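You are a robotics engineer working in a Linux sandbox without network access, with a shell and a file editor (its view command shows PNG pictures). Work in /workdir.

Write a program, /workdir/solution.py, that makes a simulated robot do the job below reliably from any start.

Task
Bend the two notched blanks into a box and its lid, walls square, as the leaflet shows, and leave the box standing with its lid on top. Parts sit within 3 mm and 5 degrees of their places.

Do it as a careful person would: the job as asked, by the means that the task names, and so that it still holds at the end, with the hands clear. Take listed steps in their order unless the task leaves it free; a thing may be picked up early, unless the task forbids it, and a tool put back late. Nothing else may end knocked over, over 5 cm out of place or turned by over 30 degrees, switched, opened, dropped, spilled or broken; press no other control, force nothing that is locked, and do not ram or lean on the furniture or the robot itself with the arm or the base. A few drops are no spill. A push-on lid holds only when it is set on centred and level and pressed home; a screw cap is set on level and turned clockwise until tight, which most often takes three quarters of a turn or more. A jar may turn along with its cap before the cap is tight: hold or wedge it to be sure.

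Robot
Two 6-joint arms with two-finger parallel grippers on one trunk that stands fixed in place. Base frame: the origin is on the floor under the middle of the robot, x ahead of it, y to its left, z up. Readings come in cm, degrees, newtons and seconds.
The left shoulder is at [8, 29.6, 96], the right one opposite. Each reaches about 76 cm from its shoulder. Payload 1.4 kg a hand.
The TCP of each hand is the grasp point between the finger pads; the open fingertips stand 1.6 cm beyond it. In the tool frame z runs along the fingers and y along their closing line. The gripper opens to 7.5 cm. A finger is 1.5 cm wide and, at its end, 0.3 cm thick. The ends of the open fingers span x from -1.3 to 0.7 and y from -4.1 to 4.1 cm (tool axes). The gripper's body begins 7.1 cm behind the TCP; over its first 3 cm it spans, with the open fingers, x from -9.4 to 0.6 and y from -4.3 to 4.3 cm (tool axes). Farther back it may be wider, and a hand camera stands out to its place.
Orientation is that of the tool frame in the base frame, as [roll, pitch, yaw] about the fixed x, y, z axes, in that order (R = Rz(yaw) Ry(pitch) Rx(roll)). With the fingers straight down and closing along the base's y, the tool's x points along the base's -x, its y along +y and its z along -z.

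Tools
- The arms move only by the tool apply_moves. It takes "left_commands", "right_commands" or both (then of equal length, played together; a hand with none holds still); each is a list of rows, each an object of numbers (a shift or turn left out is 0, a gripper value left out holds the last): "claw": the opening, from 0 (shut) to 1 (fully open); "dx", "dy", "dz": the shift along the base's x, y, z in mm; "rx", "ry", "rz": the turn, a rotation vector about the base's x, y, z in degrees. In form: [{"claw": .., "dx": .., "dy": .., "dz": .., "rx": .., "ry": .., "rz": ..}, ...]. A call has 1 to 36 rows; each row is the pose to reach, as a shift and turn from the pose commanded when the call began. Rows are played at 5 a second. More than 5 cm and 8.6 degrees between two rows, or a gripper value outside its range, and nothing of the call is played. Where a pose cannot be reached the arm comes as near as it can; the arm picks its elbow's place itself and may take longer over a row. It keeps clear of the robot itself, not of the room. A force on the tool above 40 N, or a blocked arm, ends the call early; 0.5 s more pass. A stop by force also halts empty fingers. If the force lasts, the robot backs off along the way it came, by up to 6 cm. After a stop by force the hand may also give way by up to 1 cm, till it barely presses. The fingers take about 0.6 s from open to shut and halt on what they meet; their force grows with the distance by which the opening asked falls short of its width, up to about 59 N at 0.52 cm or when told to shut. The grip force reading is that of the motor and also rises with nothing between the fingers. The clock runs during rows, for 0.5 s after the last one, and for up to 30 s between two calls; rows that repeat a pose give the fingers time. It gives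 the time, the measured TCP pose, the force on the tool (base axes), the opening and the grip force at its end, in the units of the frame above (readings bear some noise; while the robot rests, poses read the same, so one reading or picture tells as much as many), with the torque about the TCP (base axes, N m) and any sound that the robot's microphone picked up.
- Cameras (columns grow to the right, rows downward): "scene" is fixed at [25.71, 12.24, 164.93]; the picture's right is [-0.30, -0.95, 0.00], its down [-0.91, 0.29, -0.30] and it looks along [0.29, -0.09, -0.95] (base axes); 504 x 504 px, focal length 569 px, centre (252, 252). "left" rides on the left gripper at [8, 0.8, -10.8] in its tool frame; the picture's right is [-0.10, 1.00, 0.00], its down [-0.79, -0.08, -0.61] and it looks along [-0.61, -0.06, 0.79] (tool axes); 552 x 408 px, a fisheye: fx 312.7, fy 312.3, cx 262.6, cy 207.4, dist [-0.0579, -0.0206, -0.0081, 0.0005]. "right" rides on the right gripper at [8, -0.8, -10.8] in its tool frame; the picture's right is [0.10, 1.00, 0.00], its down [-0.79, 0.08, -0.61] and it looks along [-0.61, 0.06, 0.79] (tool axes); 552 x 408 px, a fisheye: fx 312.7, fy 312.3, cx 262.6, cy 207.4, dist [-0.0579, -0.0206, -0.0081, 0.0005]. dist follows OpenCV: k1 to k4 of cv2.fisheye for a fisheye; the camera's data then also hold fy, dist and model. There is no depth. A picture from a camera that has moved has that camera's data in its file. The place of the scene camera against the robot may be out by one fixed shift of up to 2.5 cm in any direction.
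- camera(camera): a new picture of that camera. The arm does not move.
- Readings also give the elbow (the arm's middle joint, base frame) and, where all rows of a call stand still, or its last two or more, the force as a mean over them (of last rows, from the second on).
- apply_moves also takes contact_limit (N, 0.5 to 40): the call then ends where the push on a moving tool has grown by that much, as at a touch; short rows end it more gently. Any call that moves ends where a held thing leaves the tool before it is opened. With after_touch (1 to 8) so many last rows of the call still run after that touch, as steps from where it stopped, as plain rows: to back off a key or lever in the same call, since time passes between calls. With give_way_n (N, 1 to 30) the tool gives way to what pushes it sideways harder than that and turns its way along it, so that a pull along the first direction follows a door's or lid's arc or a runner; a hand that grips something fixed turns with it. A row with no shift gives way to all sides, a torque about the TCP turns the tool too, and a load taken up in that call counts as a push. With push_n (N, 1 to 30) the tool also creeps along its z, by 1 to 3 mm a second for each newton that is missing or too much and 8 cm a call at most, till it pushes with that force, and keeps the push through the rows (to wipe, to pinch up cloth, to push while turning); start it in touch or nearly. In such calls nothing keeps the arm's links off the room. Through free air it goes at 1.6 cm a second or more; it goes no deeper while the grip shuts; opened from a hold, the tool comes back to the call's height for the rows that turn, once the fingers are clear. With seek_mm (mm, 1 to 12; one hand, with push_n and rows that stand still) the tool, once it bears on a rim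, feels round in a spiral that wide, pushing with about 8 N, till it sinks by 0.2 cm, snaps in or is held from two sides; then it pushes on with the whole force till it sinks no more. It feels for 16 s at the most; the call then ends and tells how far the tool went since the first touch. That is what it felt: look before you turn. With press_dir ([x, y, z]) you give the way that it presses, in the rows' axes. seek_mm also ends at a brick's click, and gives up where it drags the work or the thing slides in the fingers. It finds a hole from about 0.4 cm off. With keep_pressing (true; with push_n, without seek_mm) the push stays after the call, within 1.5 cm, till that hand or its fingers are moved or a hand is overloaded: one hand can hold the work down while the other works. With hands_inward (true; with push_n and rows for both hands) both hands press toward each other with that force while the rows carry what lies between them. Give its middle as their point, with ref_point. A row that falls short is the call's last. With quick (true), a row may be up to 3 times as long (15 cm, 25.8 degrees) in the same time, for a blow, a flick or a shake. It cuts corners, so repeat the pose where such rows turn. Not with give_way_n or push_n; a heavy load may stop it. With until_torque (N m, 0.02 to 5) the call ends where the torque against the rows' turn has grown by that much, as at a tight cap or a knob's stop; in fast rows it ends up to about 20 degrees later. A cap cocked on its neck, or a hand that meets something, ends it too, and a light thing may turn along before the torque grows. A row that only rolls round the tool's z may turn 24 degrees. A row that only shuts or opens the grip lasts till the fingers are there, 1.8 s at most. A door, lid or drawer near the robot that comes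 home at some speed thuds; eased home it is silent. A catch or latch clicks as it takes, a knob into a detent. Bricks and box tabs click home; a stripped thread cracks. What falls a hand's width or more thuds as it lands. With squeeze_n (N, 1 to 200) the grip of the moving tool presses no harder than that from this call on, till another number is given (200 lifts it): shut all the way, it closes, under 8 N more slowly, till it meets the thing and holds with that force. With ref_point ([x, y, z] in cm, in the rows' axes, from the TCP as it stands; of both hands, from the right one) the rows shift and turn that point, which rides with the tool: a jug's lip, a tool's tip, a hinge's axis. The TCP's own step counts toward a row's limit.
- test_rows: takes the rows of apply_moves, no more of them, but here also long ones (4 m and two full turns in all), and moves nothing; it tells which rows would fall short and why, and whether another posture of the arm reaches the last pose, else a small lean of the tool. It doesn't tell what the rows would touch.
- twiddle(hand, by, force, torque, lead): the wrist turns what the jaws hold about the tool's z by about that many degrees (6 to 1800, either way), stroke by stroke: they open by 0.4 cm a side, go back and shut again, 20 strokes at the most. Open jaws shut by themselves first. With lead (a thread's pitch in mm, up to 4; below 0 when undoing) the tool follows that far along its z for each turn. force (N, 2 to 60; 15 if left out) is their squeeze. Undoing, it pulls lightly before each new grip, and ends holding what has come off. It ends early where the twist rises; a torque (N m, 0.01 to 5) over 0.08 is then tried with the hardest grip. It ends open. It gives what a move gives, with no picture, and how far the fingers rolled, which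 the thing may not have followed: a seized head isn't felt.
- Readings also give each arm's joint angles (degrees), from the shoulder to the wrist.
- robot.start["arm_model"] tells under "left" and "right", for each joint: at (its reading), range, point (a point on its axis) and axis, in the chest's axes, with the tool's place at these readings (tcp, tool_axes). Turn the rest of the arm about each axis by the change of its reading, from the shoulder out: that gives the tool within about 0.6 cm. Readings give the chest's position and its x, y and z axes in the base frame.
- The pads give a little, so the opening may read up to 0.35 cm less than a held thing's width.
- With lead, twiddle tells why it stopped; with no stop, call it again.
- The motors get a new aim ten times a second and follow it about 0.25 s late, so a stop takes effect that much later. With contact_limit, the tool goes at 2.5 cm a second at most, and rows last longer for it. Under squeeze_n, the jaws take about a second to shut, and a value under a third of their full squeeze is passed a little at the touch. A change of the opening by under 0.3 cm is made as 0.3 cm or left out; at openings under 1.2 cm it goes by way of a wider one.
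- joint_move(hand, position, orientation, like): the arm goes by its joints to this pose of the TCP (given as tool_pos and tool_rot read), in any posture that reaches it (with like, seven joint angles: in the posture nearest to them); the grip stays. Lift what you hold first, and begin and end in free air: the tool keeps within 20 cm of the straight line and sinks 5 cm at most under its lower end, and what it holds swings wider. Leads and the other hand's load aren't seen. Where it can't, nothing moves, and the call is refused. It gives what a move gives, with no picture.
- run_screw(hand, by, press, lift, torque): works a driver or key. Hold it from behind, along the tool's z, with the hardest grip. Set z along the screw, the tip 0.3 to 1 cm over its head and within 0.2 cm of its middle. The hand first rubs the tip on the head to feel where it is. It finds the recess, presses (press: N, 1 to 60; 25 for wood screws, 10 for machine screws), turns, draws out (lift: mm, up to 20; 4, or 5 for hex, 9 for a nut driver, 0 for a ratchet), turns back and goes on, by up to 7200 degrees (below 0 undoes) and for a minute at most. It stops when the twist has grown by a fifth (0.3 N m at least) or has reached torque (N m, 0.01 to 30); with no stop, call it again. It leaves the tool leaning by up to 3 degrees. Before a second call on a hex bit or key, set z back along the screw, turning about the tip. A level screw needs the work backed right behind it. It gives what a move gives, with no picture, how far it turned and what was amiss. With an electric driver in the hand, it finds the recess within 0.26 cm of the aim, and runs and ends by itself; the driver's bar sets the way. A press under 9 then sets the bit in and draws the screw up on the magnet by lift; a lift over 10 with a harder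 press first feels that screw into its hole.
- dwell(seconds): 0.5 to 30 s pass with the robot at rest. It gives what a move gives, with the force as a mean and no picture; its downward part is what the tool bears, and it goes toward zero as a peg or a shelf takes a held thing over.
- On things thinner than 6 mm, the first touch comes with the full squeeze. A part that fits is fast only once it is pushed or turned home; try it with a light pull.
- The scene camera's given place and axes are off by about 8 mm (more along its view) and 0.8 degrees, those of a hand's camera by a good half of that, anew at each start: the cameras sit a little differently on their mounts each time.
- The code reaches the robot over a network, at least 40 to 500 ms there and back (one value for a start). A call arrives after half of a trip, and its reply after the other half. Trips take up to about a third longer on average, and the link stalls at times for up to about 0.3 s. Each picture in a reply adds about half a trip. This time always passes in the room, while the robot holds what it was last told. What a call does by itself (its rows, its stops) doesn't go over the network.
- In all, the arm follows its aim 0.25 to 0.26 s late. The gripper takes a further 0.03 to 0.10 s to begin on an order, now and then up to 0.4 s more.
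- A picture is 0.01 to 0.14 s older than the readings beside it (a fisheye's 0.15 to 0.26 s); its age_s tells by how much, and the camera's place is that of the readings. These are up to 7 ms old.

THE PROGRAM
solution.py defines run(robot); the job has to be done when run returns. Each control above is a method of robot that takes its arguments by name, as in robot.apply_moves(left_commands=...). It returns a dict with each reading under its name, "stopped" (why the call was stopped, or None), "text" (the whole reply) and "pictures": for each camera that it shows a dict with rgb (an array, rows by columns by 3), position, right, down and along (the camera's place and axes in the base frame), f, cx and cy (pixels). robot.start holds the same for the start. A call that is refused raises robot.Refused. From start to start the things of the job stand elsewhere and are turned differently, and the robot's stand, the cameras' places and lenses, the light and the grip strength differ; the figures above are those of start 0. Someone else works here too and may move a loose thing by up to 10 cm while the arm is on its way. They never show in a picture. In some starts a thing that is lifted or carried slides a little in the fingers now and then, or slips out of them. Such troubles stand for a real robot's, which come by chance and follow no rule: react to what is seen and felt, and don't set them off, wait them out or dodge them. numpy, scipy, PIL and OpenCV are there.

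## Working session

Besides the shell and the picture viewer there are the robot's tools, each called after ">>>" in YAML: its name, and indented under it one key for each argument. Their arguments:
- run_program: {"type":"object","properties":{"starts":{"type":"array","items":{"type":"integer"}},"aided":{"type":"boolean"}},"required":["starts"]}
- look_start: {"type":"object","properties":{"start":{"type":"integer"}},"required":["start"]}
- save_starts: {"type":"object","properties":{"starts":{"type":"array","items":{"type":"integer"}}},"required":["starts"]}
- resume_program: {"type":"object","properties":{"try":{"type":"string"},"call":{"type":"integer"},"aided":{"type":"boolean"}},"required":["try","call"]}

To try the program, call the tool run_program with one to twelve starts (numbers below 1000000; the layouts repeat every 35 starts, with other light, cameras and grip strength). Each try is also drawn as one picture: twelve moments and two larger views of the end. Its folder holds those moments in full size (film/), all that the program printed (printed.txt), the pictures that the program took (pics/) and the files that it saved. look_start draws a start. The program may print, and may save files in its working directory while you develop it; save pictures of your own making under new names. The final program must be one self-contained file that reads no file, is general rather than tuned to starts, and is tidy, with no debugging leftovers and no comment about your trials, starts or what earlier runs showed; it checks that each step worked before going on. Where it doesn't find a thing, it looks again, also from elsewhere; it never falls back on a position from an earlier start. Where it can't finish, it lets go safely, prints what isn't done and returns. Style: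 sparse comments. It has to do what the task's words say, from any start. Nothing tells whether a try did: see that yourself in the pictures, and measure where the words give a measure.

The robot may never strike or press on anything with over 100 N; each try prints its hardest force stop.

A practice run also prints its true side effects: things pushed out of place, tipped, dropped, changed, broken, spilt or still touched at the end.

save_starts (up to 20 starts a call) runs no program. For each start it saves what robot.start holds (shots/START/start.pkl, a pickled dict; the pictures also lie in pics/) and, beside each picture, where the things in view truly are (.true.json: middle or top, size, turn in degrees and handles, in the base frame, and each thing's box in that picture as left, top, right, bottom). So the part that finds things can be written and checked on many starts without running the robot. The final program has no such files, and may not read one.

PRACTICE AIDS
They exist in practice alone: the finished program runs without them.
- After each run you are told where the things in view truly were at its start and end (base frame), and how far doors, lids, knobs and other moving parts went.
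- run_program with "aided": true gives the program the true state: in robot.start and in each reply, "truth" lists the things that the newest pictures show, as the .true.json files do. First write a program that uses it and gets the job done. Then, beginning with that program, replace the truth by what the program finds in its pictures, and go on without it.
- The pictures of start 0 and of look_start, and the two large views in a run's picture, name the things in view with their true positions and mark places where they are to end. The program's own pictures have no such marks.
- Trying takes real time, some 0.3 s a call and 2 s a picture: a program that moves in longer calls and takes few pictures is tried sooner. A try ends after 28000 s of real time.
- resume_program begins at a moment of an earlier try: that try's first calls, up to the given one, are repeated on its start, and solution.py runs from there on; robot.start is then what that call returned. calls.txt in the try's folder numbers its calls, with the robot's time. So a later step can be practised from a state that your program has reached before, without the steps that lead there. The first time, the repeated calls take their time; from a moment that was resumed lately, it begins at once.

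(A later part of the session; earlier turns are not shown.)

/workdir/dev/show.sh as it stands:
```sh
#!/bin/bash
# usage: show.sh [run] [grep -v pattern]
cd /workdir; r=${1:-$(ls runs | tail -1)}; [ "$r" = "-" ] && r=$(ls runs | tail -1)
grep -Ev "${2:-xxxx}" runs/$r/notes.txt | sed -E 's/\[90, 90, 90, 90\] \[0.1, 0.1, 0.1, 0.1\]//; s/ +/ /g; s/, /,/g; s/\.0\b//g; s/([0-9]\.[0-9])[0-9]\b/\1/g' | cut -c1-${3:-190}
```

```bash
cd /workdir; dev/show.sh 031_start1 "mount" 170 | head -70; wc -l src/*.py
```

```text
[10] see l box 100 253 chi 5 [-2.3,-3,2.1,-0.7,1.1,1.4] [0,0,0,0]
[10] see r box 82 229 chi 2 [-1.1,-0.5,2.1,0.7,-0.1,0.1] [0,0,0,0]
[10] see r lid 100 158 chi 0 [-0.3,-0,0.1,-0.2,-0,0.2] [0,0,0,0]
[10] see l lid 100 214 chi 1 [0,-0,-0.1,-0.1,-0.1,0.1] [0,0,0,0]
[14] see l box 100 192 chi 3 [-0.1,-0.2,-0,-0.1,-0.2,0.1] [0,0,0,0]
[14] see r box 86 223 chi 2 [0.1,0.1,0.2,-0.1,0.2,0.1] [0,0,0,0]
[14] see r lid 100 190 chi 4 [-0.3,-0.1,-0.2,-0,0.1,0.1] [0,0,0,0]
[14] see l lid 100 196 chi 4 [0.3,0.2,-0,-0,0,-0.2] [0,0,0,0]
[14] baulk [0.6 0.7 0.6 0.5] 63.2 3.0
[14] box [45.5 9.7 80.0] 0.7 [-0. 0. 0. -0.]
[14] plan box [3. 3.4 4.2] 1 [-9.1,-3,-4,0.7,3,0] N 15/16 m 30 3 [12.6,-6,-0.3,0.4,2.8,0] N 16/17 m 30
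[19] see l box 94 173 chi 3 [-0.1,-0.2,0.1,-0.2,0.2,-0.3] [0,0,0,0]
[20] see r box 92 186 chi 6 [-0.2,-0.2,-0.1,0.5,0.2,0.3] [0,0,0,0]
[23] see l box 94 170 chi 1 [-0.1,-0,0.1,0,0.1,-0] [0,0,0,0]
[24] see r box 94 184 chi 2 [-0,-0,-0.1,-0,-0.1,0] [0,0,0,0]
[33] see l box 100 160 chi 2 [0.1,-0.2,-0.1,-0.1,-0.2,-0.2] [0,4,0,-1]
[34] see r box 97 168 chi 3 [0.1,-0,0.2,-0.1,0.3,-0.1] [0,1,0,-1]
[34] l at -1.3 r 3.3 hold 0.8 [ 0.1 -0.1] F [ 1. -1. 12.] | [-0. 1. 0. -1.]
[34] r at 0.2 r 3.0 hold 0.9 [ 0.1 -0. ] F [-0. -2. 13.] | 
[36] see l box 99 159 chi 1 [0.1,0.2,-0.2,-0.1,-0.1,-0] [0,13,0,8]
[37] see r box 98 170 chi 1 [-0.2,0,0.2,-0.1,0.1,0] [0,10,0,9]
[37] l at 8.1 r 3.3 hold 0.8 [ 0.1 -0.1] F [ 0. -2. 15.] | [-0. 10. 0. 9.]
[37] r at 10.1 r 3.0 hold 0.9 [ 0.1 -0. ] F [-0. -1. 15.] | 
[39] see l box 91 131 chi 1 [0.3,-0,-0.1,-0.1,-0,0] [0,21,0,22]
[40] see r box 86 136 chi 0 [-0.1,0.1,-0,-0.1,0.1,-0.1] [0,21,0,22]
[40] l at 21.0 r 3.0 hold 0.8 [ 0.1 -0.1] F [ 1. -1. 15.] | [-0. 21. 0. 22.]
[40] r at 21.6 r 2.8 hold 0.9 [ 0.1 -0. ] F [-1. -2. 15.] | 
[42] see l box 93 223 chi 0 [0.3,-0,0.1,-0.1,0,-0.1] [0,30,0,27]
[43] see r box 87 224 chi 1 [-0.5,-0.3,-0.1,-0,0,-0] [0,30,0,27]
[43] l at 30.2 r 3.0 hold 0.8 [ 0.1 -0.1] F [ 2. -1. 16.] | [-0. 30. 0. 27.]
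[43] r at 30.4 r 2.8 hold 0.9 [ 0.1 -0.1] F [ 1. -3. 15.] | 
[45] see l box 89 154 chi 0 [0.2,-0.1,0.1,-0.1,-0,-0.1] [0,44,0,42]
[46] see r box 88 202 chi 7 [-0.5,-0.2,0,-0,0,-0.1] [0,28,0,41]
[46] l at 40.2 r 3.0 hold 0.9 [ 0.1 -0.1] F [ 1. 2. 15.] | [-0. 28. 0. 41.]
[46] r at 41.9 r 2.8 hold 0.9 [ 0.1 -0. ] F [ 0. -3. 15.] | 
[48] see l box 87 148 chi 0 [-0,-0.2,-0,-0,0,-0.1] [0,55,0,53]
[49] see r box 96 185 chi 0 [-0.3,-0.1,-0.1,-0,-0,-0] [0,55,0,52]
[49] l at 55.8 r 3.0 hold 0.9 [ 0.1 -0.1] F [-1. -1. 16.] | [-0. 55. 0. 52.]
[49] r at 52.7 r 2.8 hold 0.9 [ 0.1 -0.1] F [ 0. -3. 15.] | 
[51] see l box 91 154 chi 0 [0.1,0,-0.2,-0.1,-0,-0.1] [0,64,0,59]
[52] see r box 97 186 chi 1 [0,-0.3,-0.3,0,0.1,-0.1] [0,64,0,58]
[52] l at 64.1 r 3.0 hold 1.0 [ 0.1 -0.1] F [-0. -1. 15.] | [-0. 64. 0. 58.]
[52] r at 58.2 r 2.8 hold 1.0 [ 0.1 -0. ] F [ 2. -3. 13.] | 
[53] bent True [-0. 64. 0. 58.] [-0.0 0.0] [-0.2 0. ]
[53] cheapest reach the box 0.0
[56] see l box 72 223 chi 0 [-0,-0.2,0,-0.1,-0.2,0] [0,65,0,58]
[63] bear 1.8 [0.8 1.1] [-2.4 1.6 14.4] 
[64] squeezed 541 56.0 [ 0.6 -0.6 12.8] 
[67] see l box 58 97 chi 1 [-0.1,-0.2,0.2,0.1,0,0] [0,90,0,90]
[67] cheapest turn the block of the box 1.0
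[67] slew left box 1.5 -91.5 0.0 0.9
[69] see l box 53 91 chi 1 [-0.1,-0.1,0.2,0.1,0.1,0.1] [0,90,0,90]
[71] see l box 54 91 chi 0 [-0.1,-0.1,0.2,0.2,0.1,0] [0,90,0,90]
[71] TROUBLE lost sight of the box | 
[77] see l box 98 284 chi 0 [-0,-0.2,0.2,0.2,0.1,0.1] [0,89,0,90]
[77] see r box 99 298 chi 1 [-0.3,0.1,-0,-0.1,-0,-0.2] [0,89,0,90]
[77] see r lid 100 166 chi 0 [0,0.1,0.4,-0.1,-0,-0] [0,0,0,0]
[77] see l lid 100 228 chi 2 [0.2,-0,0.1,0.1,0,-0.1] [0,0,0,0]
[81] see l box 100 164 chi 2 [-0.2,0.1,-0.1,-0.1,-0.2,0.1] [0,89,0,90]
[81] see r box 85 250 chi 2 [0,0.1,0.1,-0.1,0.2,0] [0,89,0,91]
[81] see r lid 100 173 chi 3 [-0.1,-0,-0.2,0,0,0] [0,0,0,0]
[81] see l lid 100 191 chi 1 [0.1,-0.1,-0,0,0,-0.1] [0,0,0,0]
[81] box [45.1 10.6 80.3] 1.6 [-0. 89. -0. 90.]
[81] cheapest turn the block of the box 0.8
[81] slew left box 0.0 -91.6 0.0 0.8
[84] see l box 57 98 chi 1 [-0.2,-0,-0.2,-0,-0.1,0] [0,89,0,90]
[86] see l box 52 88 chi 0 [-0.1,-0.1,-0.1,0,0,0.1] [0,89,0,90]
[86] TROUBLE lost sight of the box | 
[92] see l box 99 286 chi 0 [-0.1,-0.1,0.1,0.1,0,0] [0,89,0,90]
[92] see r box 94 285 chi 1 [-0.2,0,-0.1,0,-0,-0.2] [0,89,0,90]
   92 src/a_geom.py
  186 src/b_arm.py
  140 src/c_vision.py
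  248 src/d_tray.py
  291 src/e_world.py
  309 src/f_plan.py
  593 src/g_job.py
 1859 total
```

```bash
cd /workdir; cat src/a_geom.py src/b_arm.py
```

```text
"""Folds two tin blanks over their blocks, turns the box up and puts the lid on it."""
import re
from collections import namedtuple
from contextlib import suppress

import cv2
import numpy as np
from scipy.ndimage import map_coordinates
from scipy.spatial.distance import cdist
from scipy.spatial.transform import Rotation

# Lengths are in cm, angles in degrees, poses are 4 x 4 matrices. Most helpers also take stacks of them.


class Trouble(Exception):
    """A step went wrong."""


def vec(*v):
    return np.array(v, float)


def norm(v):
    return np.linalg.norm(v, axis=-1)


def unit(v):
    return v / (norm(v)[..., None] + 1e-12)


def rot(v):
    v = np.radians(np.asarray(v, float))
    K, t = np.cross(np.eye(3), unit(v)[..., None, :]), norm(v)[..., None, None]
    return np.eye(3) + np.sin(t) * K + (1 - np.cos(t)) * K @ K


def frame(p=(0, 0, 0), R=np.eye(3)):
    p = np.asarray(p, float)
    T = np.zeros(np.broadcast_shapes(p.shape[:-1], R.shape[:-2]) + (4, 4))
    T[..., :3, :3], T[..., :3, 3], T[..., 3, 3] = R, p, 1
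    return T


def shift(x=0.0, y=0.0, z=0.0):
    return frame(np.stack(np.broadcast_arrays(x, y, z), -1))


def turn(x=0.0, y=0.0, z=0.0):
    return frame(R=rot(np.stack(np.broadcast_arrays(x, y, z), -1)))


inv = np.linalg.inv


def apply(T, P):
    P = np.asarray(P, float)
    if P.ndim == 1:
        return T[..., :3, :3] @ P + T[..., :3, 3]
    return P @ np.swapaxes(T[..., :3, :3], -1, -2) + T[..., None, :3, 3]


def nudge(T, x):
    """T turned by x[:3] about its own origin and shifted by x[3:6], in the outer axes."""
    return frame(T[..., :3, 3] + x[..., 3:6], rot(x[..., :3]) @ T[..., :3, :3])


def between(A, B):
    return np.r_[Rotation.from_matrix(B[:3, :3] @ A[:3, :3].T).as_rotvec(degrees=True), B[:3, 3] - A[:3, 3]]


def line(A, B, step=1.0):
    d = between(A, B)
    n = int(max(norm(d[3:]), norm(d[:3]) / 4) / step) + 1
    return nudge(A, d * np.arange(1, n + 1)[:, None] / n)


def heading(T):
    return np.degrees(np.arctan2(T[1, 0], T[0, 0]))


def slant(T):
    return np.degrees(np.arccos(min(abs(T[2, 2]), 1)))


def lack(value, wanted):
    """0 where the value is as large as wanted, 1 where it is 0, and steeply more below."""
    return np.maximum(1 - value / wanted, 0) ** 2 + 30 * np.maximum(-value / wanted, 0)


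UP = vec(0, 0, 1)
DOWN = turn(y=180)
BOTH_WAYS = turn(z=vec(0, 180))


# ---------------------------------------------------------------- arms

STIFFNESS = vec(320, 320, 300, 13, 14, 10.4)  # of the motors, N m / rad
FLEX = 0.16  # what the links yield unread, as a share of what the motors yield
TIP_MIDDLE = vec(0.1, 0, 1.55)
ROW_KEYS = ("rx", "ry", "rz", "dx", "dy", "dz")


class Arm:
    """One arm. `aim` is the commanded pose; `offsets` and `local` take readings to true poses."""

    def __init__(self, rig, side):
        self.rig, self.side = rig, side
        self.sign = 1 if side == "left" else -1
        model = rig.robot.start["arm_model"][side]
        used = norm(np.array(model["axis"])) > 0.5
        chest = frame(rig.state["chest position"], np.array(rig.state["chest axes"], float).T)
        self.zero = np.array(model["at"], float)[used]
        self.limits = np.array(model["range"], float)[used]
        self.points = apply(chest, np.array(model["point"])[used])
        self.axes = unit(np.array(model["axis"], float)[used] @ chest[:3, :3].T)
        self.read()
        self.first = self.aim = self.seen_at = self.reading
        straight = np.r_[self.zero[:4], 90, self.zero[5]]  # `solve` starts from a wrist in the arm's plane
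        (self.first, self.points, self.axes), self.zero = self.chain(straight), straight
        self.offsets, self.local = np.zeros(6), np.zeros(6)
        self.mount = self.given_mount = None
        self.adrift = False

    def read(self):
        s = self.rig.state
        R = Rotation.from_euler("xyz", s[self.side + "_tool_rot"], degrees=True).as_matrix()
        self.reading = frame(s[self.side + "_tool_pos"], R)

    @property
    def gap(self):
        return float(self.rig.state[self.side + "_finger_gap"])

    @property
    def force(self):
        s = self.rig.state
        return np.array(s.get(self.side + "_mean force", s[self.side + "_force"]), float)

    @property
    def lead(self):
        return self.solve(self.aim)[0] - self.solve(self.reading)[0]

    @property
    def joints(self):
        return self.solve(self.reading)[0] + self.offsets - FLEX * self.lead

    @property
    def pose(self):
        return nudge(self.chain(self.joints)[0], self.local)

    def chain(self, q):
        """The tool's pose and each joint's point and axis at these angles."""
        T, points, axes = frame(np.zeros(q.shape[:-1] + (3,))), [], []
        for i, (p, a) in enumerate(zip(self.points, self.axes)):
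            points.append(apply(T, p))
            axes.append(T[..., :3, :3] @ a)
            R = rot(a * (q[..., i, None] - self.zero[i]))
            T = T @ frame(p - R @ p, R)
        return T @ self.first, np.stack(points, -2), np.stack(axes, -2)

    def solve(self, T):
        """Joint angles for a pose, and their least distance from a limit (negative: out of reach)."""
        P, A = self.points, self.axes
        ahead, M = np.cross(A[1], UP), T @ inv(self.first)
        wrist = P[5] + A[5] * ((P[4] - P[5]) @ A[5])
        w = apply(M, wrist) - P[0]
        swing = np.angle((w @ ahead + 1j * (w @ A[1])) / ((wrist - P[0]) @ ahead + 1j * ((wrist - P[0]) @ A[1])))
        back = rot(UP * -np.degrees(swing)[..., None])
        R, w = back @ M[..., :3, :3], (back @ w[..., None])[..., 0]

        def flat(v):
            return v @ ahead + 1j * (v @ UP)

        pitch = -np.angle(flat(R @ A[5]) / flat(A[5]))
        yaw = (np.arcsin(np.clip(R @ A[5] @ A[1], -1, 1)) - np.arcsin(A[5] @ A[1])) * np.sign(np.cross(A[4], A[5]) @ A[1])
        rest = rot(A[4] * -np.degrees(yaw)[..., None]) @ rot(A[1] * -np.degrees(pitch)[..., None]) @ R @ A[4]
        roll = np.arctan2(rest @ np.cross(A[5], A[4]), rest @ A[4])
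        upper, fore = flat(P[2] - P[1]), flat(P[3] - P[2])
        span = flat(w) - flat(wrist - P[3]) * np.exp(-1j * pitch) - flat(P[1] - P[0])
        cosine = (abs(span) ** 2 - abs(upper) ** 2 - abs(fore) ** 2) / (2 * abs(upper) * abs(fore))
        bend = np.arccos(np.clip(cosine, -1, 1))
        elbow = bend + np.angle(fore / upper)
        lift = -np.angle(span / (upper + fore * np.exp(-1j * elbow)))
        q = self.zero + np.degrees(np.stack([swing * A[0, 2], lift, elbow, pitch - lift - elbow, yaw, roll], -1))
        q = (q + 180) % 360 - 180
        room = np.minimum(q - self.limits[:, 0], self.limits[:, 1] - q).min(-1)
        return q, np.minimum(room, np.where(cosine < 1, np.degrees(bend) - 20, -20 * cosine))

    def levers(self, q, at=TIP_MIDDLE):
        """Each joint's torque per newton at this point of the tool."""
        T, points, axes = self.chain(q)
        return np.cross(axes, apply(T, at)[..., None, :] - points) / 100

    def yielding(self, q, force, at=TIP_MIDDLE):
        """How far each joint's aim has to lead for the tool to push with this force."""
        return np.degrees((self.levers(q, at) * force[..., None, :]).sum(-1) / STIFFNESS) * (1 + FLEX)

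    def stiffness(self, q):
        """The fingertips' stiffness matrix in N / cm."""
        levers = self.levers(q)
        return inv(100 * (1 + FLEX) * (np.swapaxes(levers, -1, -2) / STIFFNESS) @ levers + 1e-6 * np.eye(3))

    def aims(self, T, force=0 * UP, at=TIP_MIDDLE):
        """The poses to command for these true poses."""
        q = self.solve(nudge(T, -self.local))[0]
        return self.chain(q - self.offsets + self.yielding(q, force, at))[0]

    def reachable(self, T):
        q, room = self.solve(T)
        return T if room > 2 else self.chain(np.clip(q, self.limits[:, 0] + 2, self.limits[:, 1] - 2))[0]

    def slide(self, T, step=1.0):
        """A straight move through free air."""
        return self.rig.move({self: self.aims(line(self.pose, T, step))})

    def anchor(self):
        """After a stop the commanded pose is only roughly known; a joint move sets it anew."""
        angles = Rotation.from_matrix(self.aim[:3, :3]).as_euler("xyz", degrees=True)
        try:
            self.rig.note_reply(self.rig.robot.joint_move(hand=self.side, position=self.aim[:3, 3].tolist(), orientation=angles.tolist(),
                                                          like=list(self.rig.state[self.side + "_joint angles"])))
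            self.adrift = False
        except self.rig.robot.Refused:
            self.aim = self.reading

    def settle(self, T, within=0.07, tries=3):
        """Moves on until the tool is there, as friction leaves it short of its aim."""
        for _ in range(tries):
            e = between(self.pose, T)
            if np.abs(e[3:]).max() < within and np.abs(e[:3]).max() < 8 * within:
                break
            self.rig.move({self: [nudge(self.aim, 0.8 * e)]})

    def jaws(self, gap, force=200):
        return self.rig.move({self: [self.aim]}, rows=4, gap=gap, squeeze_n=force)


class Rig:
    def __init__(self, robot):
        self.robot = robot
        self.state = dict(robot.start)
        self.left, self.right = self.arms = Arm(self, "left"), Arm(self, "right")

    def other(self, arm):
        return self.right if arm is self.left else self.left

    def note_reply(self, reply):
        self.state = {**{key: value for key, value in self.state.items() if "mean" not in key}, **reply}
        for arm in self.arms:
            arm.read()

    def move(self, paths, step=4.5, rows=1, gap=None, **options):
        """Plays the paths (arm: aims) together; tells whether they ran to their ends."""
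        plans = {}
        for arm, path in paths.items():
            plan = plans[arm] = [arm.aim]
            for T in path:
                d = between(plan[-1], arm.reachable(T))
                n = max(int(max(norm(d[:3]) / 8, norm(d[3:]) / step)) + 1, rows)
                plan += list(nudge(plan[-1], d * np.arange(1, n + 1)[:, None] / n))
        count = max(map(len, plans.values())) + 1
        for first in range(0, count, 36):
            played = {arm: [plan[min(i, len(plan) - 1)] for i in range(first, min(first + 36, count) + 1)] for arm, plan in plans.items()}
            claw = {} if gap is None else {"claw": gap / 7.5}
            commands = {arm.side + "_commands": [dict(zip(ROW_KEYS, (between(arm.aim, T) * (1, 1, 1, 10, 10, 10)).tolist()), **claw)
                                                 for T in poses[1:]] for arm, poses in played.items()}
            reply = self.robot.apply_moves(**commands, **options)
            self.note_reply(reply)
            short = {key.split()[0]: re.search(r"row (\d+)", str(text)) for key, text in reply.items() if "hand out of reach" in key}
            row = min([int(match[1]) for match in short.values() if match], default=min(count - first, 36))
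            for arm, poses in played.items():
                arm.aim, arm.adrift = poses[row], arm.adrift or bool(reply["stopped"] or short)
                if reply["stopped"]:
                    arm.aim = arm.reading
                elif arm.side in short:
                    arm.aim = min(line(poses[row], poses[row - 1], 0.1), key=lambda T: norm(between(T, arm.reading)))
            if reply["stopped"] or short:
                return False
        return True
```

```bash
cd /workdir; cat src/c_vision.py src/d_tray.py
```

```text
# ---------------------------------------------------------------- pictures

class View:
    """A picture with its lens; `pose` takes camera axes to the frame of the readings."""

    def __init__(self, picture):
        self.data = picture
        u, _, vt = np.linalg.svd(np.stack([picture[k] for k in ("right", "down", "along")], 1))
        self.pose = frame(picture["position"], u @ vt)
        rgb = picture["rgb"].astype("f4")
        self.grey = cv2.GaussianBlur(rgb.mean(2), (0, 0), 0.5)
        self.warmth = cv2.GaussianBlur(np.log((rgb[..., 0] + 8) / (rgb[..., 2] + 8)), (0, 0), 0.9)
        self.clear_to = np.full(self.grey.shape, 255, "u1")  # how far each pixel sees, in half centimetres
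        if picture.get("model") == "fisheye":
            v, u = np.indices(self.grey.shape)
            self.clear_to[np.hypot(u - picture["cx"], v - picture["cy"]) > 0.88 * picture["f"]] = 0

    def pixels(self, Q):
        d = self.data
        x, y, z = Q[..., 0], Q[..., 1], Q[..., 2]
        if d.get("model") == "fisheye":
            r = np.hypot(x, y) + 1e-12
            t = np.minimum(np.arctan2(r, z), 1.35)
            k, t2 = d["dist"], t * t
            s = t * (1 + t2 * (k[0] + t2 * (k[1] + t2 * (k[2] + t2 * k[3])))) / r
        else:
            s = 1 / np.maximum(z, 1e-3)
        return np.stack([d["cx"] + d["f"] * s * x, d["cy"] + d.get("fy", d["f"]) * s * y], -1)

    def project(self, P):
        return self.pixels(apply(inv(self.pose), P))

    def normals(self, Q, along):
        u = self.pixels(Q)
        d = unit(self.pixels(Q + 0.01 * along) - u)
        return u, np.c_[-d[:, 1], d[:, 0]]

    def hide(self, pieces, grow):
        """Marks what lies behind these convex pieces, given in camera axes, as not to be used."""
        for Q in pieces:
            Q = Q[Q[:, 2] > 0.5]
            if len(Q) > 2:
                hull, mask = cv2.convexHull(np.round(self.pixels(Q)).astype("i4")), np.full_like(self.clear_to, 255)
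                cv2.fillPoly(mask, [hull], int(2 * norm(Q).min()))
                cv2.polylines(mask, [hull], True, int(2 * norm(Q).min()), 2 * grow + 1)
                self.clear_to = np.minimum(self.clear_to, mask)

    def shows(self, u, distance=120):
        return sample(self.clear_to, u, 0, 0) > 2 * distance + 1


def sample(image, u, order=1, outside=None):
    mode = dict(mode="nearest") if outside is None else dict(cval=outside)
    return map_coordinates(image, [u[..., 1], u[..., 0]], order=order, **mode)


def peaks(strength, steps):
    """Place and height of each row's highest value, to a fraction of a step."""
    i, k = np.arange(len(strength)), np.clip(strength.argmax(1), 1, len(steps) - 2)
    a, b, c = strength[i, k - 1], strength[i, k], strength[i, k + 1]
    part = np.clip(0.5 * (a - c) / (np.minimum(a - 2 * b + c, 0) - 1e-9), -1, 1)
    return steps[k] + part * (steps[1] - steps[0]), b


def slopes(f, n, h=1e-3):
    r = f(np.zeros(n))
    return r, np.stack([(f(h * e) - r) / h for e in np.eye(n)], 1)


# ---------------------------------------------------------------- the gripper's shape

FRONT, TIP = 0.62, 1.5


def finger_outer(z):
    return 0.287 + 0.175 * (TIP - z) + 0.238 * np.maximum(0, -1.18 - z)


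def finger_back(z):
    return -0.618 - 0.98 * (1.3 - z) + 0.0373 * z * z


def finger_corners(z):
    """Where a finger touches things: x and thickness at its front and at its back."""
    return (0.69, min(finger_outer(z), 2) - 0.14), (min(0.67 * z - 2.2, finger_back(z)), 0.55 - 0.16 * z)


def finger_outline(gap):
    """Points and directions along the fingers' outline, as the hand's own camera sees it."""
    points, along = [], []
    for s in (-1, 1):
        curves = ((lambda z: np.c_[FRONT + 0 * z, s * (gap / 2 + finger_outer(z)), z], np.arange(1.3, -5.1, -0.2), s),
                  (lambda z: np.c_[finger_back(z), s * (gap / 2 + 0.034 - 0.054 * z), z], np.arange(0.9, -3, -0.2), -s))
        for curve, z, way in curves:
            points.append(curve(z))
            along.append(way * unit(curve(z + 0.01) - curve(z)))
        points.append([(FRONT, s * (gap / 2 + y), TIP) for y in (0.07, 0.09, 0.11)])
        along.append([(0, -1, 0)] * 3)
    return np.vstack(points), np.vstack(along)


def cuboid(x, y, z):
    return np.array([(a, b, c) for a in np.linspace(*x, 4) for b in np.linspace(*y, 4) for c in np.linspace(*z, 4)])


def gripper_pieces(gap):
    """Convex pieces of fingers and body in the tool frame."""
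    pieces = []
    for s in (-1, 1):
        for span in ((1.6, -1.18), (-1.18, -5.3), (-5.3, -7.1)):
            pieces.append(np.array([(x, s * (gap / 2 + y), z) for z in np.linspace(*span, 4)
                                    for x, y in ((FRONT, 0), (FRONT, min(finger_outer(z), 2.5)), (finger_back(z) - 0.1, 0))]))
    return pieces + [cuboid((-9.4, 0.9), (-5, 5), (-10, -6.6))]


def find_mount(view, given, gap):
    """The camera's true pose in the tool frame, from where it sees the fingers; None if unclear."""
    P, along = finger_outline(gap)
    Q = apply(inv(given), P)
    _, n = view.normals(Q, along @ given[:3, :3])
    grid = np.arange(-1.8, 1.81, 0.12)
    moves = np.stack(np.meshgrid(grid, grid, np.arange(-2, 2.01, 0.4)), -1).reshape(-1, 3)
    u, log = view.pixels(Q[None, ::2] - moves[:, None]), np.log(view.grey + 5)
    score = np.minimum(sample(log, u + 3 * n[::2], 0) - sample(log, u - 3 * n[::2], 0), 0.8).mean(1)
    x = np.r_[0, 0, 0, given[:3, :3] @ moves[score.argmax()]]
    prior = 1 / vec(0.3, 0.3, 0.3, 0.6, 0.6, 0.6) ** 2
    for reach in (7, 5, 3, 3, 2, 2, 2):
        T = nudge(given, x)
        u, n = view.normals(apply(inv(T), P), along @ T[:3, :3])
        steps = np.arange(-reach - 1, reach + 1.01, 0.5)
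        grey = sample(view.grey, u[:, None] + n[:, None] * steps[:, None])
        off, rise = peaks(grey[:, 2:] - grey[:, :-2], steps[1:-1])
        r, J = slopes(lambda d: ((view.pixels(apply(inv(nudge(given, x + d)), P)) - u) * n).sum(1) - off, 6)
        w = 2.0 * (rise > 8) / (1 + (r / (0.25 * reach)) ** 2)
        x = x - np.linalg.solve(J.T @ (J * w[:, None]) + np.diag(prior), J.T @ (w * r) + prior * x)
    good = (np.abs(r) < 0.6) & (rise > 8)
    tips = ((np.abs(r) < 1) & (rise > 6))[P[:, 2] == TIP].reshape(2, 3).sum(1)
    return nudge(given, x) if good.mean() > 0.55 and tips.min() >= 2 else None


# ---------------------------------------------------------------- the blanks

SHEET = 0.07
FAR, LEFT, NEAR, RIGHT = range(4)
LONG, ENDS = [LEFT, RIGHT], [NEAR, FAR]
OUTWARD = np.array([(1, 0, 0), (0, 1, 0), (-1, 0, 0), (0, -1, 0)], float)
HINGE = np.cross(UP, OUTWARD)


class Tray:
    """A blank: its floor is the x-y plane of `pose`, and its four flaps fold toward -z."""

    def __init__(self, name, length, width, wall, block_height):
        self.name, self.wall, self.block_height = name, wall, block_height
        self.reach = vec(length, width, length, width) / 2
        self.span = vec(width, length, width, length) / 2
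        self.angles = np.zeros(4)
        self.seat = self.holder = self.vacated = self.home = None
        self.side_known, self.formed = True, False
        self.torque = 6.8 * self.span  # N cm that bend each flap, about
        self.grip_depth = 0.4 + 0.6 * wall
        rows = []
        for i, span in enumerate(self.span):
            for u in np.arange(0.25 - span, span - 0.2, 0.25):
                rows += [(i, u, wall, 0), (i, u, 0, 2)]
            rows += [(i, s * span, r, s) for r in np.arange(0.3, wall - 0.15, 0.2) for s in (-1, 1)]
        rows = np.array(sorted(rows, key=lambda row: (row[0], row[3])))
        self.flap, self.u, self.r = rows[:, 0].astype(int), rows[:, 1], rows[:, 2]
        self.kind = rows[:, 3].astype(int)
        self.edge = 4 * self.flap + self.kind + 1

    @property
    def pose(self):
        return self.seat if self.holder is None else self.holder.pose @ self.seat

    @pose.setter
    def pose(self, T):
        self.seat = T if self.holder is None else inv(self.holder.pose) @ T

    @property
    def folded(self):
        return self.angles.min() > 80

    @property
    def crosswise(self):
        return abs(abs(heading(self.pose)) - 90) < 33

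    @property
    def rim_up(self):
        """In a hand: whether its rim would be up with the fingers pointing down."""
        return self.seat[2, 2] < 0 if self.holder is None else self.seat[2, 2] > 0

    @property
    def on_side(self):
        return slant(self.pose) > 60

    @property
    def block(self):
        """The pose of the top of its forming block."""
        return self.pose if self.vacated is None else self.vacated

    def face(self, rim):
        """The frame of its floor or of its rim, with z pointing away from the tray."""
        return shift(z=-self.wall) @ turn(x=180) if rim else np.eye(4)

    def axes(self, angles):
        """Each flap's direction from its hinge, and its outer normal."""
        c, s = np.cos(np.radians(angles))[:, None], np.sin(np.radians(angles))[:, None]
        return c * OUTWARD - s * UP, s * OUTWARD + c * UP

    def points(self, angles):
        i = self.flap
        return self.reach[i, None] * OUTWARD[i] + self.u[:, None] * HINGE[i] + self.r[:, None] * self.axes(angles)[0][i]

    def plates(self, angles):
        """Middle and half sides of the floor and the flaps."""
        way = self.axes(angles)[0] * self.wall / 2
        return [(0 * UP, self.reach[0] * OUTWARD[0], self.reach[1] * OUTWARD[1])] + [
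            (self.reach[i] * OUTWARD[i] + way[i], way[i], self.span[i] * HINGE[i]) for i in range(4)]

    def hull(self):
        """Points all over the folded tray, in its own frame."""
        return cuboid((-self.reach[0], self.reach[0]), (-self.reach[1], self.reach[1]), (-self.wall, 0))

    def block_plates(self):
        x, y, z = (self.reach[0] - 0.1) * OUTWARD[0], (self.reach[1] - 0.1) * OUTWARD[1], UP * (self.block_height / 2 - 0.05)
        middle = -UP * (self.block_height / 2 + 0.05)
        return [(middle + s * n, a, b) for n, a, b in ((x, y, z), (y, x, z), (z, x, y)) for s in (-1, 1)]


def placed(T, plates):
    return [(apply(T, c), T[:3, :3] @ a, T[:3, :3] @ b) for c, a, b in plates]


def blocked(Q, plates, slack):
    """Which of these points, in camera axes, lie behind one of the plates."""
    hit, distance = np.zeros(len(Q), bool), np.linalg.norm(Q, axis=1)
    for c, a, b in plates:
        n = unit(np.cross(a, b))
        t = (c @ n) / (Q @ n + 1e-9)
        X = t[:, None] * Q - c
        hit |= ((t > 0) & ((1 - t) * distance > 0.35) & (np.abs(X @ unit(a)) < np.linalg.norm(a) + slack)
                & (np.abs(X @ unit(b)) < np.linalg.norm(b) + slack))
    return hit


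def visible_edges(view, tray, T, angles, others):
    """The tray's edge samples that the view shows: index, thickness offset, pixel, outward normal."""
    X = inv(view.pose) @ T
    i, kind = tray.flap, tray.kind
    way, face = (v[i] for v in tray.axes(angles))
    fold, side = (kind == 2)[:, None], (np.abs(kind) == 1)[:, None]
    Q = apply(X, tray.points(angles))
    sight = unit(-Q) @ X[:3, :3]
    along = np.where(side, way, HINGE[i])
    outward = np.where(fold, unit(face + UP), np.where(side, kind[:, None] * HINGE[i], way))
    across = np.cross(along, sight)
    across *= np.sign((across * outward).sum(1))[:, None]
    extra = SHEET / 2 * np.where(fold, face + UP, face * np.sign((face * across).sum(1))[:, None])
    Q = Q + extra @ X[:3, :3].T
    u, n = view.normals(Q, along @ X[:3, :3].T)
    n *= np.sign(((view.pixels(Q + 0.01 * across @ X[:3, :3].T) - u) * n).sum(1))[:, None]
    seen = view.shows(u, norm(Q)) & (np.abs((along * sight).sum(1)) < 0.93)
    seen &= ~side[:, 0] | (not tray.folded) | (angles[i] < 80) | (np.maximum((sight * face).sum(1), (sight * outward).sum(1)) > 0.05)
    seen &= (kind != 2) | ((angles[i] > 25) & (np.maximum(sight[:, 2], (sight * face).sum(1)) > 0.05))
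    seen &= ~blocked(Q, placed(X, tray.plates(angles)), -0.02) & ~blocked(Q, placed(inv(view.pose), others), 0.1)
    return np.flatnonzero(seen), extra[seen], u[seen], n[seen]


def edge_strength(view, u, n, steps):
    """How strongly brightness and colour change at each step along the normals."""
    line = u[:, None] + n[:, None] * np.r_[steps[0] - 0.5, steps, steps[-1] + 0.5][:, None]
    grey, warmth = sample(view.grey, line), sample(view.warmth, line)
    light = np.abs(grey[:, 2:] - grey[:, :-2]) / (grey.mean(1, keepdims=True) + 25)
    return light + np.maximum(warmth[:, 2:] - warmth[:, :-2], 0)


def misses(view, tray, T, angles, edges):
    """How the samples move along their normals as the tray's pose and angles change."""
    index, extra, u, n = edges

    def across(d):
        Q = apply(inv(view.pose) @ nudge(T, d), tray.points(angles + d[6:])[index] + extra)
        return (view.pixels(Q) * n).sum(1)

    return slopes(across, 10)[1]


def rough_fits(view, tray, spread, others):
    """Changes of pose and angles, drawn from their spread, that lay many samples on edges."""
    edges = visible_edges(view, tray, tray.pose, tray.angles, others)
    if len(edges[0]) < 25:
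        return []
    J, root = misses(view, tray, tray.pose, tray.angles, edges), np.linalg.cholesky(spread)
    steps, rng, fits = np.arange(-60, 60.1, 0.5), np.random.default_rng(0), []
    strength = np.minimum(edge_strength(view, edges[2], edges[3], steps), 0.15).astype("f4")
    wide = np.sqrt(((J @ root) ** 2).sum(1).mean())
    for blur in (0.6, 0.25):
        z = 1.3 * rng.standard_normal((600, 10))
        for shrink in (1, 0.6, 0.35, 0.2, 0.1):
            width = 2 * max(1, blur * shrink * wide)
            soft = cv2.GaussianBlur(cv2.dilate(strength, np.ones((1, 2 * int(width / 2) + 1))), (0, 1), width / 2)
            at = np.clip(np.round(z @ (J @ root).T * 2).astype(int) + 120, 0, 240)
            best = z[np.argsort((z * z).sum(1) * 0.0005 - soft[np.arange(len(J)), at].mean(1))[:15]]
            z = np.vstack([best, np.repeat(best, 39, 0) + 0.5 * shrink * rng.standard_normal((585, 10))])
        fits.append(root @ z[0])
    return fits


def swung_flaps(view, tray, x, doubt, others):
    """The change x with each doubtful flap swung to where its edges show best."""
    x, steps = x.copy(), np.arange(-1.5, 1.6, 0.5)
    for flap in np.flatnonzero(doubt > 4):
        scores = {}
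        for angle in range(0, 94, 3):
            x[6 + flap] = change = angle - tray.angles[flap]
            if abs(change) < 4 * doubt[flap]:
                index, _, u, n = visible_edges(view, tray, nudge(tray.pose, x), tray.angles + x[6:], others)
                own = (tray.flap[index] == flap) & (tray.kind[index] != 2)
                strength = edge_strength(view, u[own], n[own], steps).max(1)
                scores[change] = (np.minimum(strength / 0.05, 2) - 1).sum() - 0.5 * (change / doubt[flap]) ** 2
        x[6 + flap] = max(scores, key=scores.get, default=0)
    return x


class Fit(namedtuple("Fit", "merit change information share count")):
    """A change of pose and angles, the picture's information about it, and the share and number
    of the visible samples that found an edge."""

    def __gt__(self, other):
        return self.merit > other.merit


def fit_tray(view, tray, spread, others, x, reaches=(7, 5, 4, 3, 2, 2, 1.5)):
    """Lays the tray's edges on the picture's, beginning with the change x."""
    prior = inv(spread)
    for reach in reaches:
        pose, angles = nudge(tray.pose, x), tray.angles + x[6:]
        edges = index, _, u, n = visible_edges(view, tray, pose, angles, others)
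        if len(index) < 25:
            return Fit(0.0, x, np.zeros((10, 10)), 0.0, 0)
        steps = np.arange(-reach - 0.5, reach + 0.51, 0.5)
        close = (tray.edge[index, None] == tray.edge[index]) & (np.abs(index[:, None] - index) <= 2)
        strength = close @ edge_strength(view, u, n, steps) / close.sum(1, keepdims=True)
        off, height = peaks(np.sqrt(strength) * np.exp(-0.25 * (steps / (reach + 1)) ** 2), steps)
        clear = (height > 0.17) & (np.abs(off) < reach + 0.2)
        trust = clear * np.minimum(height / 0.3, 1) ** 2
        # Samples on one edge share their errors, so a long edge counts for less than its length.
        trust = trust / (0.15 + 0.08 * np.bincount(tray.edge[index], trust, 16)[tray.edge[index]])
        J, d = misses(view, tray, pose, angles, edges), np.zeros(10)
        for scale in (0.6, 0.35, 0.25, 0.25):
            w = trust / (1 + ((J @ d - off) / max(scale * reach, 0.5)) ** 2)
            information = J.T @ (J * w[:, None])
            d = np.linalg.solve(information + prior, J.T @ (w * off) - prior @ x)
        x = x + d
    found = clear & (np.abs(J @ d - off) < 0.9)
    return Fit(found.sum() * found.mean() ** 2 - 0.5 * x @ prior @ x, x, information, found.mean(), int(found.sum()))


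def search(view, tray, height):
    """Likely places of the tray's top outline at this height, anywhere on the near part of the bench."""
    cell = 0.3
    X, Y = np.meshgrid(np.arange(12, 78, cell), np.arange(-52, 52, cell), indexing="ij")
    u = view.project(np.stack([X, Y, X * 0 + height], -1))
    usable = cv2.erode(view.shows(u).astype("u1"), np.ones((5, 5), "u1"))
    light, warmth = (np.gradient(cv2.GaussianBlur(sample(m, u), (0, 0), 1.0)) for m in (np.log(view.grey + 20), view.warmth))
    outline = (tray.kind == 2) == (tray.angles[tray.flap] > 30)
    P = tray.points(tray.angles)[outline]
    normal = np.where((np.abs(tray.kind) == 1)[:, None], tray.kind[:, None] * HINGE[tray.flap], OUTWARD[tray.flap])[outline]
    best = []
    for yaw in range(-90, 90, 4):
        R, score = rot((0, 0, yaw)), 0
        for out in OUTWARD:
            a, b, _ = R @ out
            edge = (np.minimum(np.abs(a * light[0] + b * light[1]) / 0.06, 1)
                    + np.clip((a * warmth[0] + b * warmth[1]) / 0.025, -1, 1)) / 2
            kernel = np.zeros((81, 81), "f4")
            np.add.at(kernel, tuple(np.round(P[normal @ out > 0.5] @ R.T / cell).astype(int).T[:2] + 40), 1 / len(P))
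            score = score + cv2.filter2D(np.where(usable, edge, 0.2).astype("f4"), -1, kernel, borderType=cv2.BORDER_CONSTANT)
        k = np.unravel_index(score.argmax(), score.shape)
        best.append((float(score[k]), shift(X[k], Y[k], height) @ turn(z=yaw)))
    poses = []
    for score, T in sorted(best, key=lambda b: -b[0]):
        if score > 0.3 and all(np.linalg.norm(between(T, other)[3:]) > 2 for other in poses):
            poses.append(T)
    return poses[:3]
```

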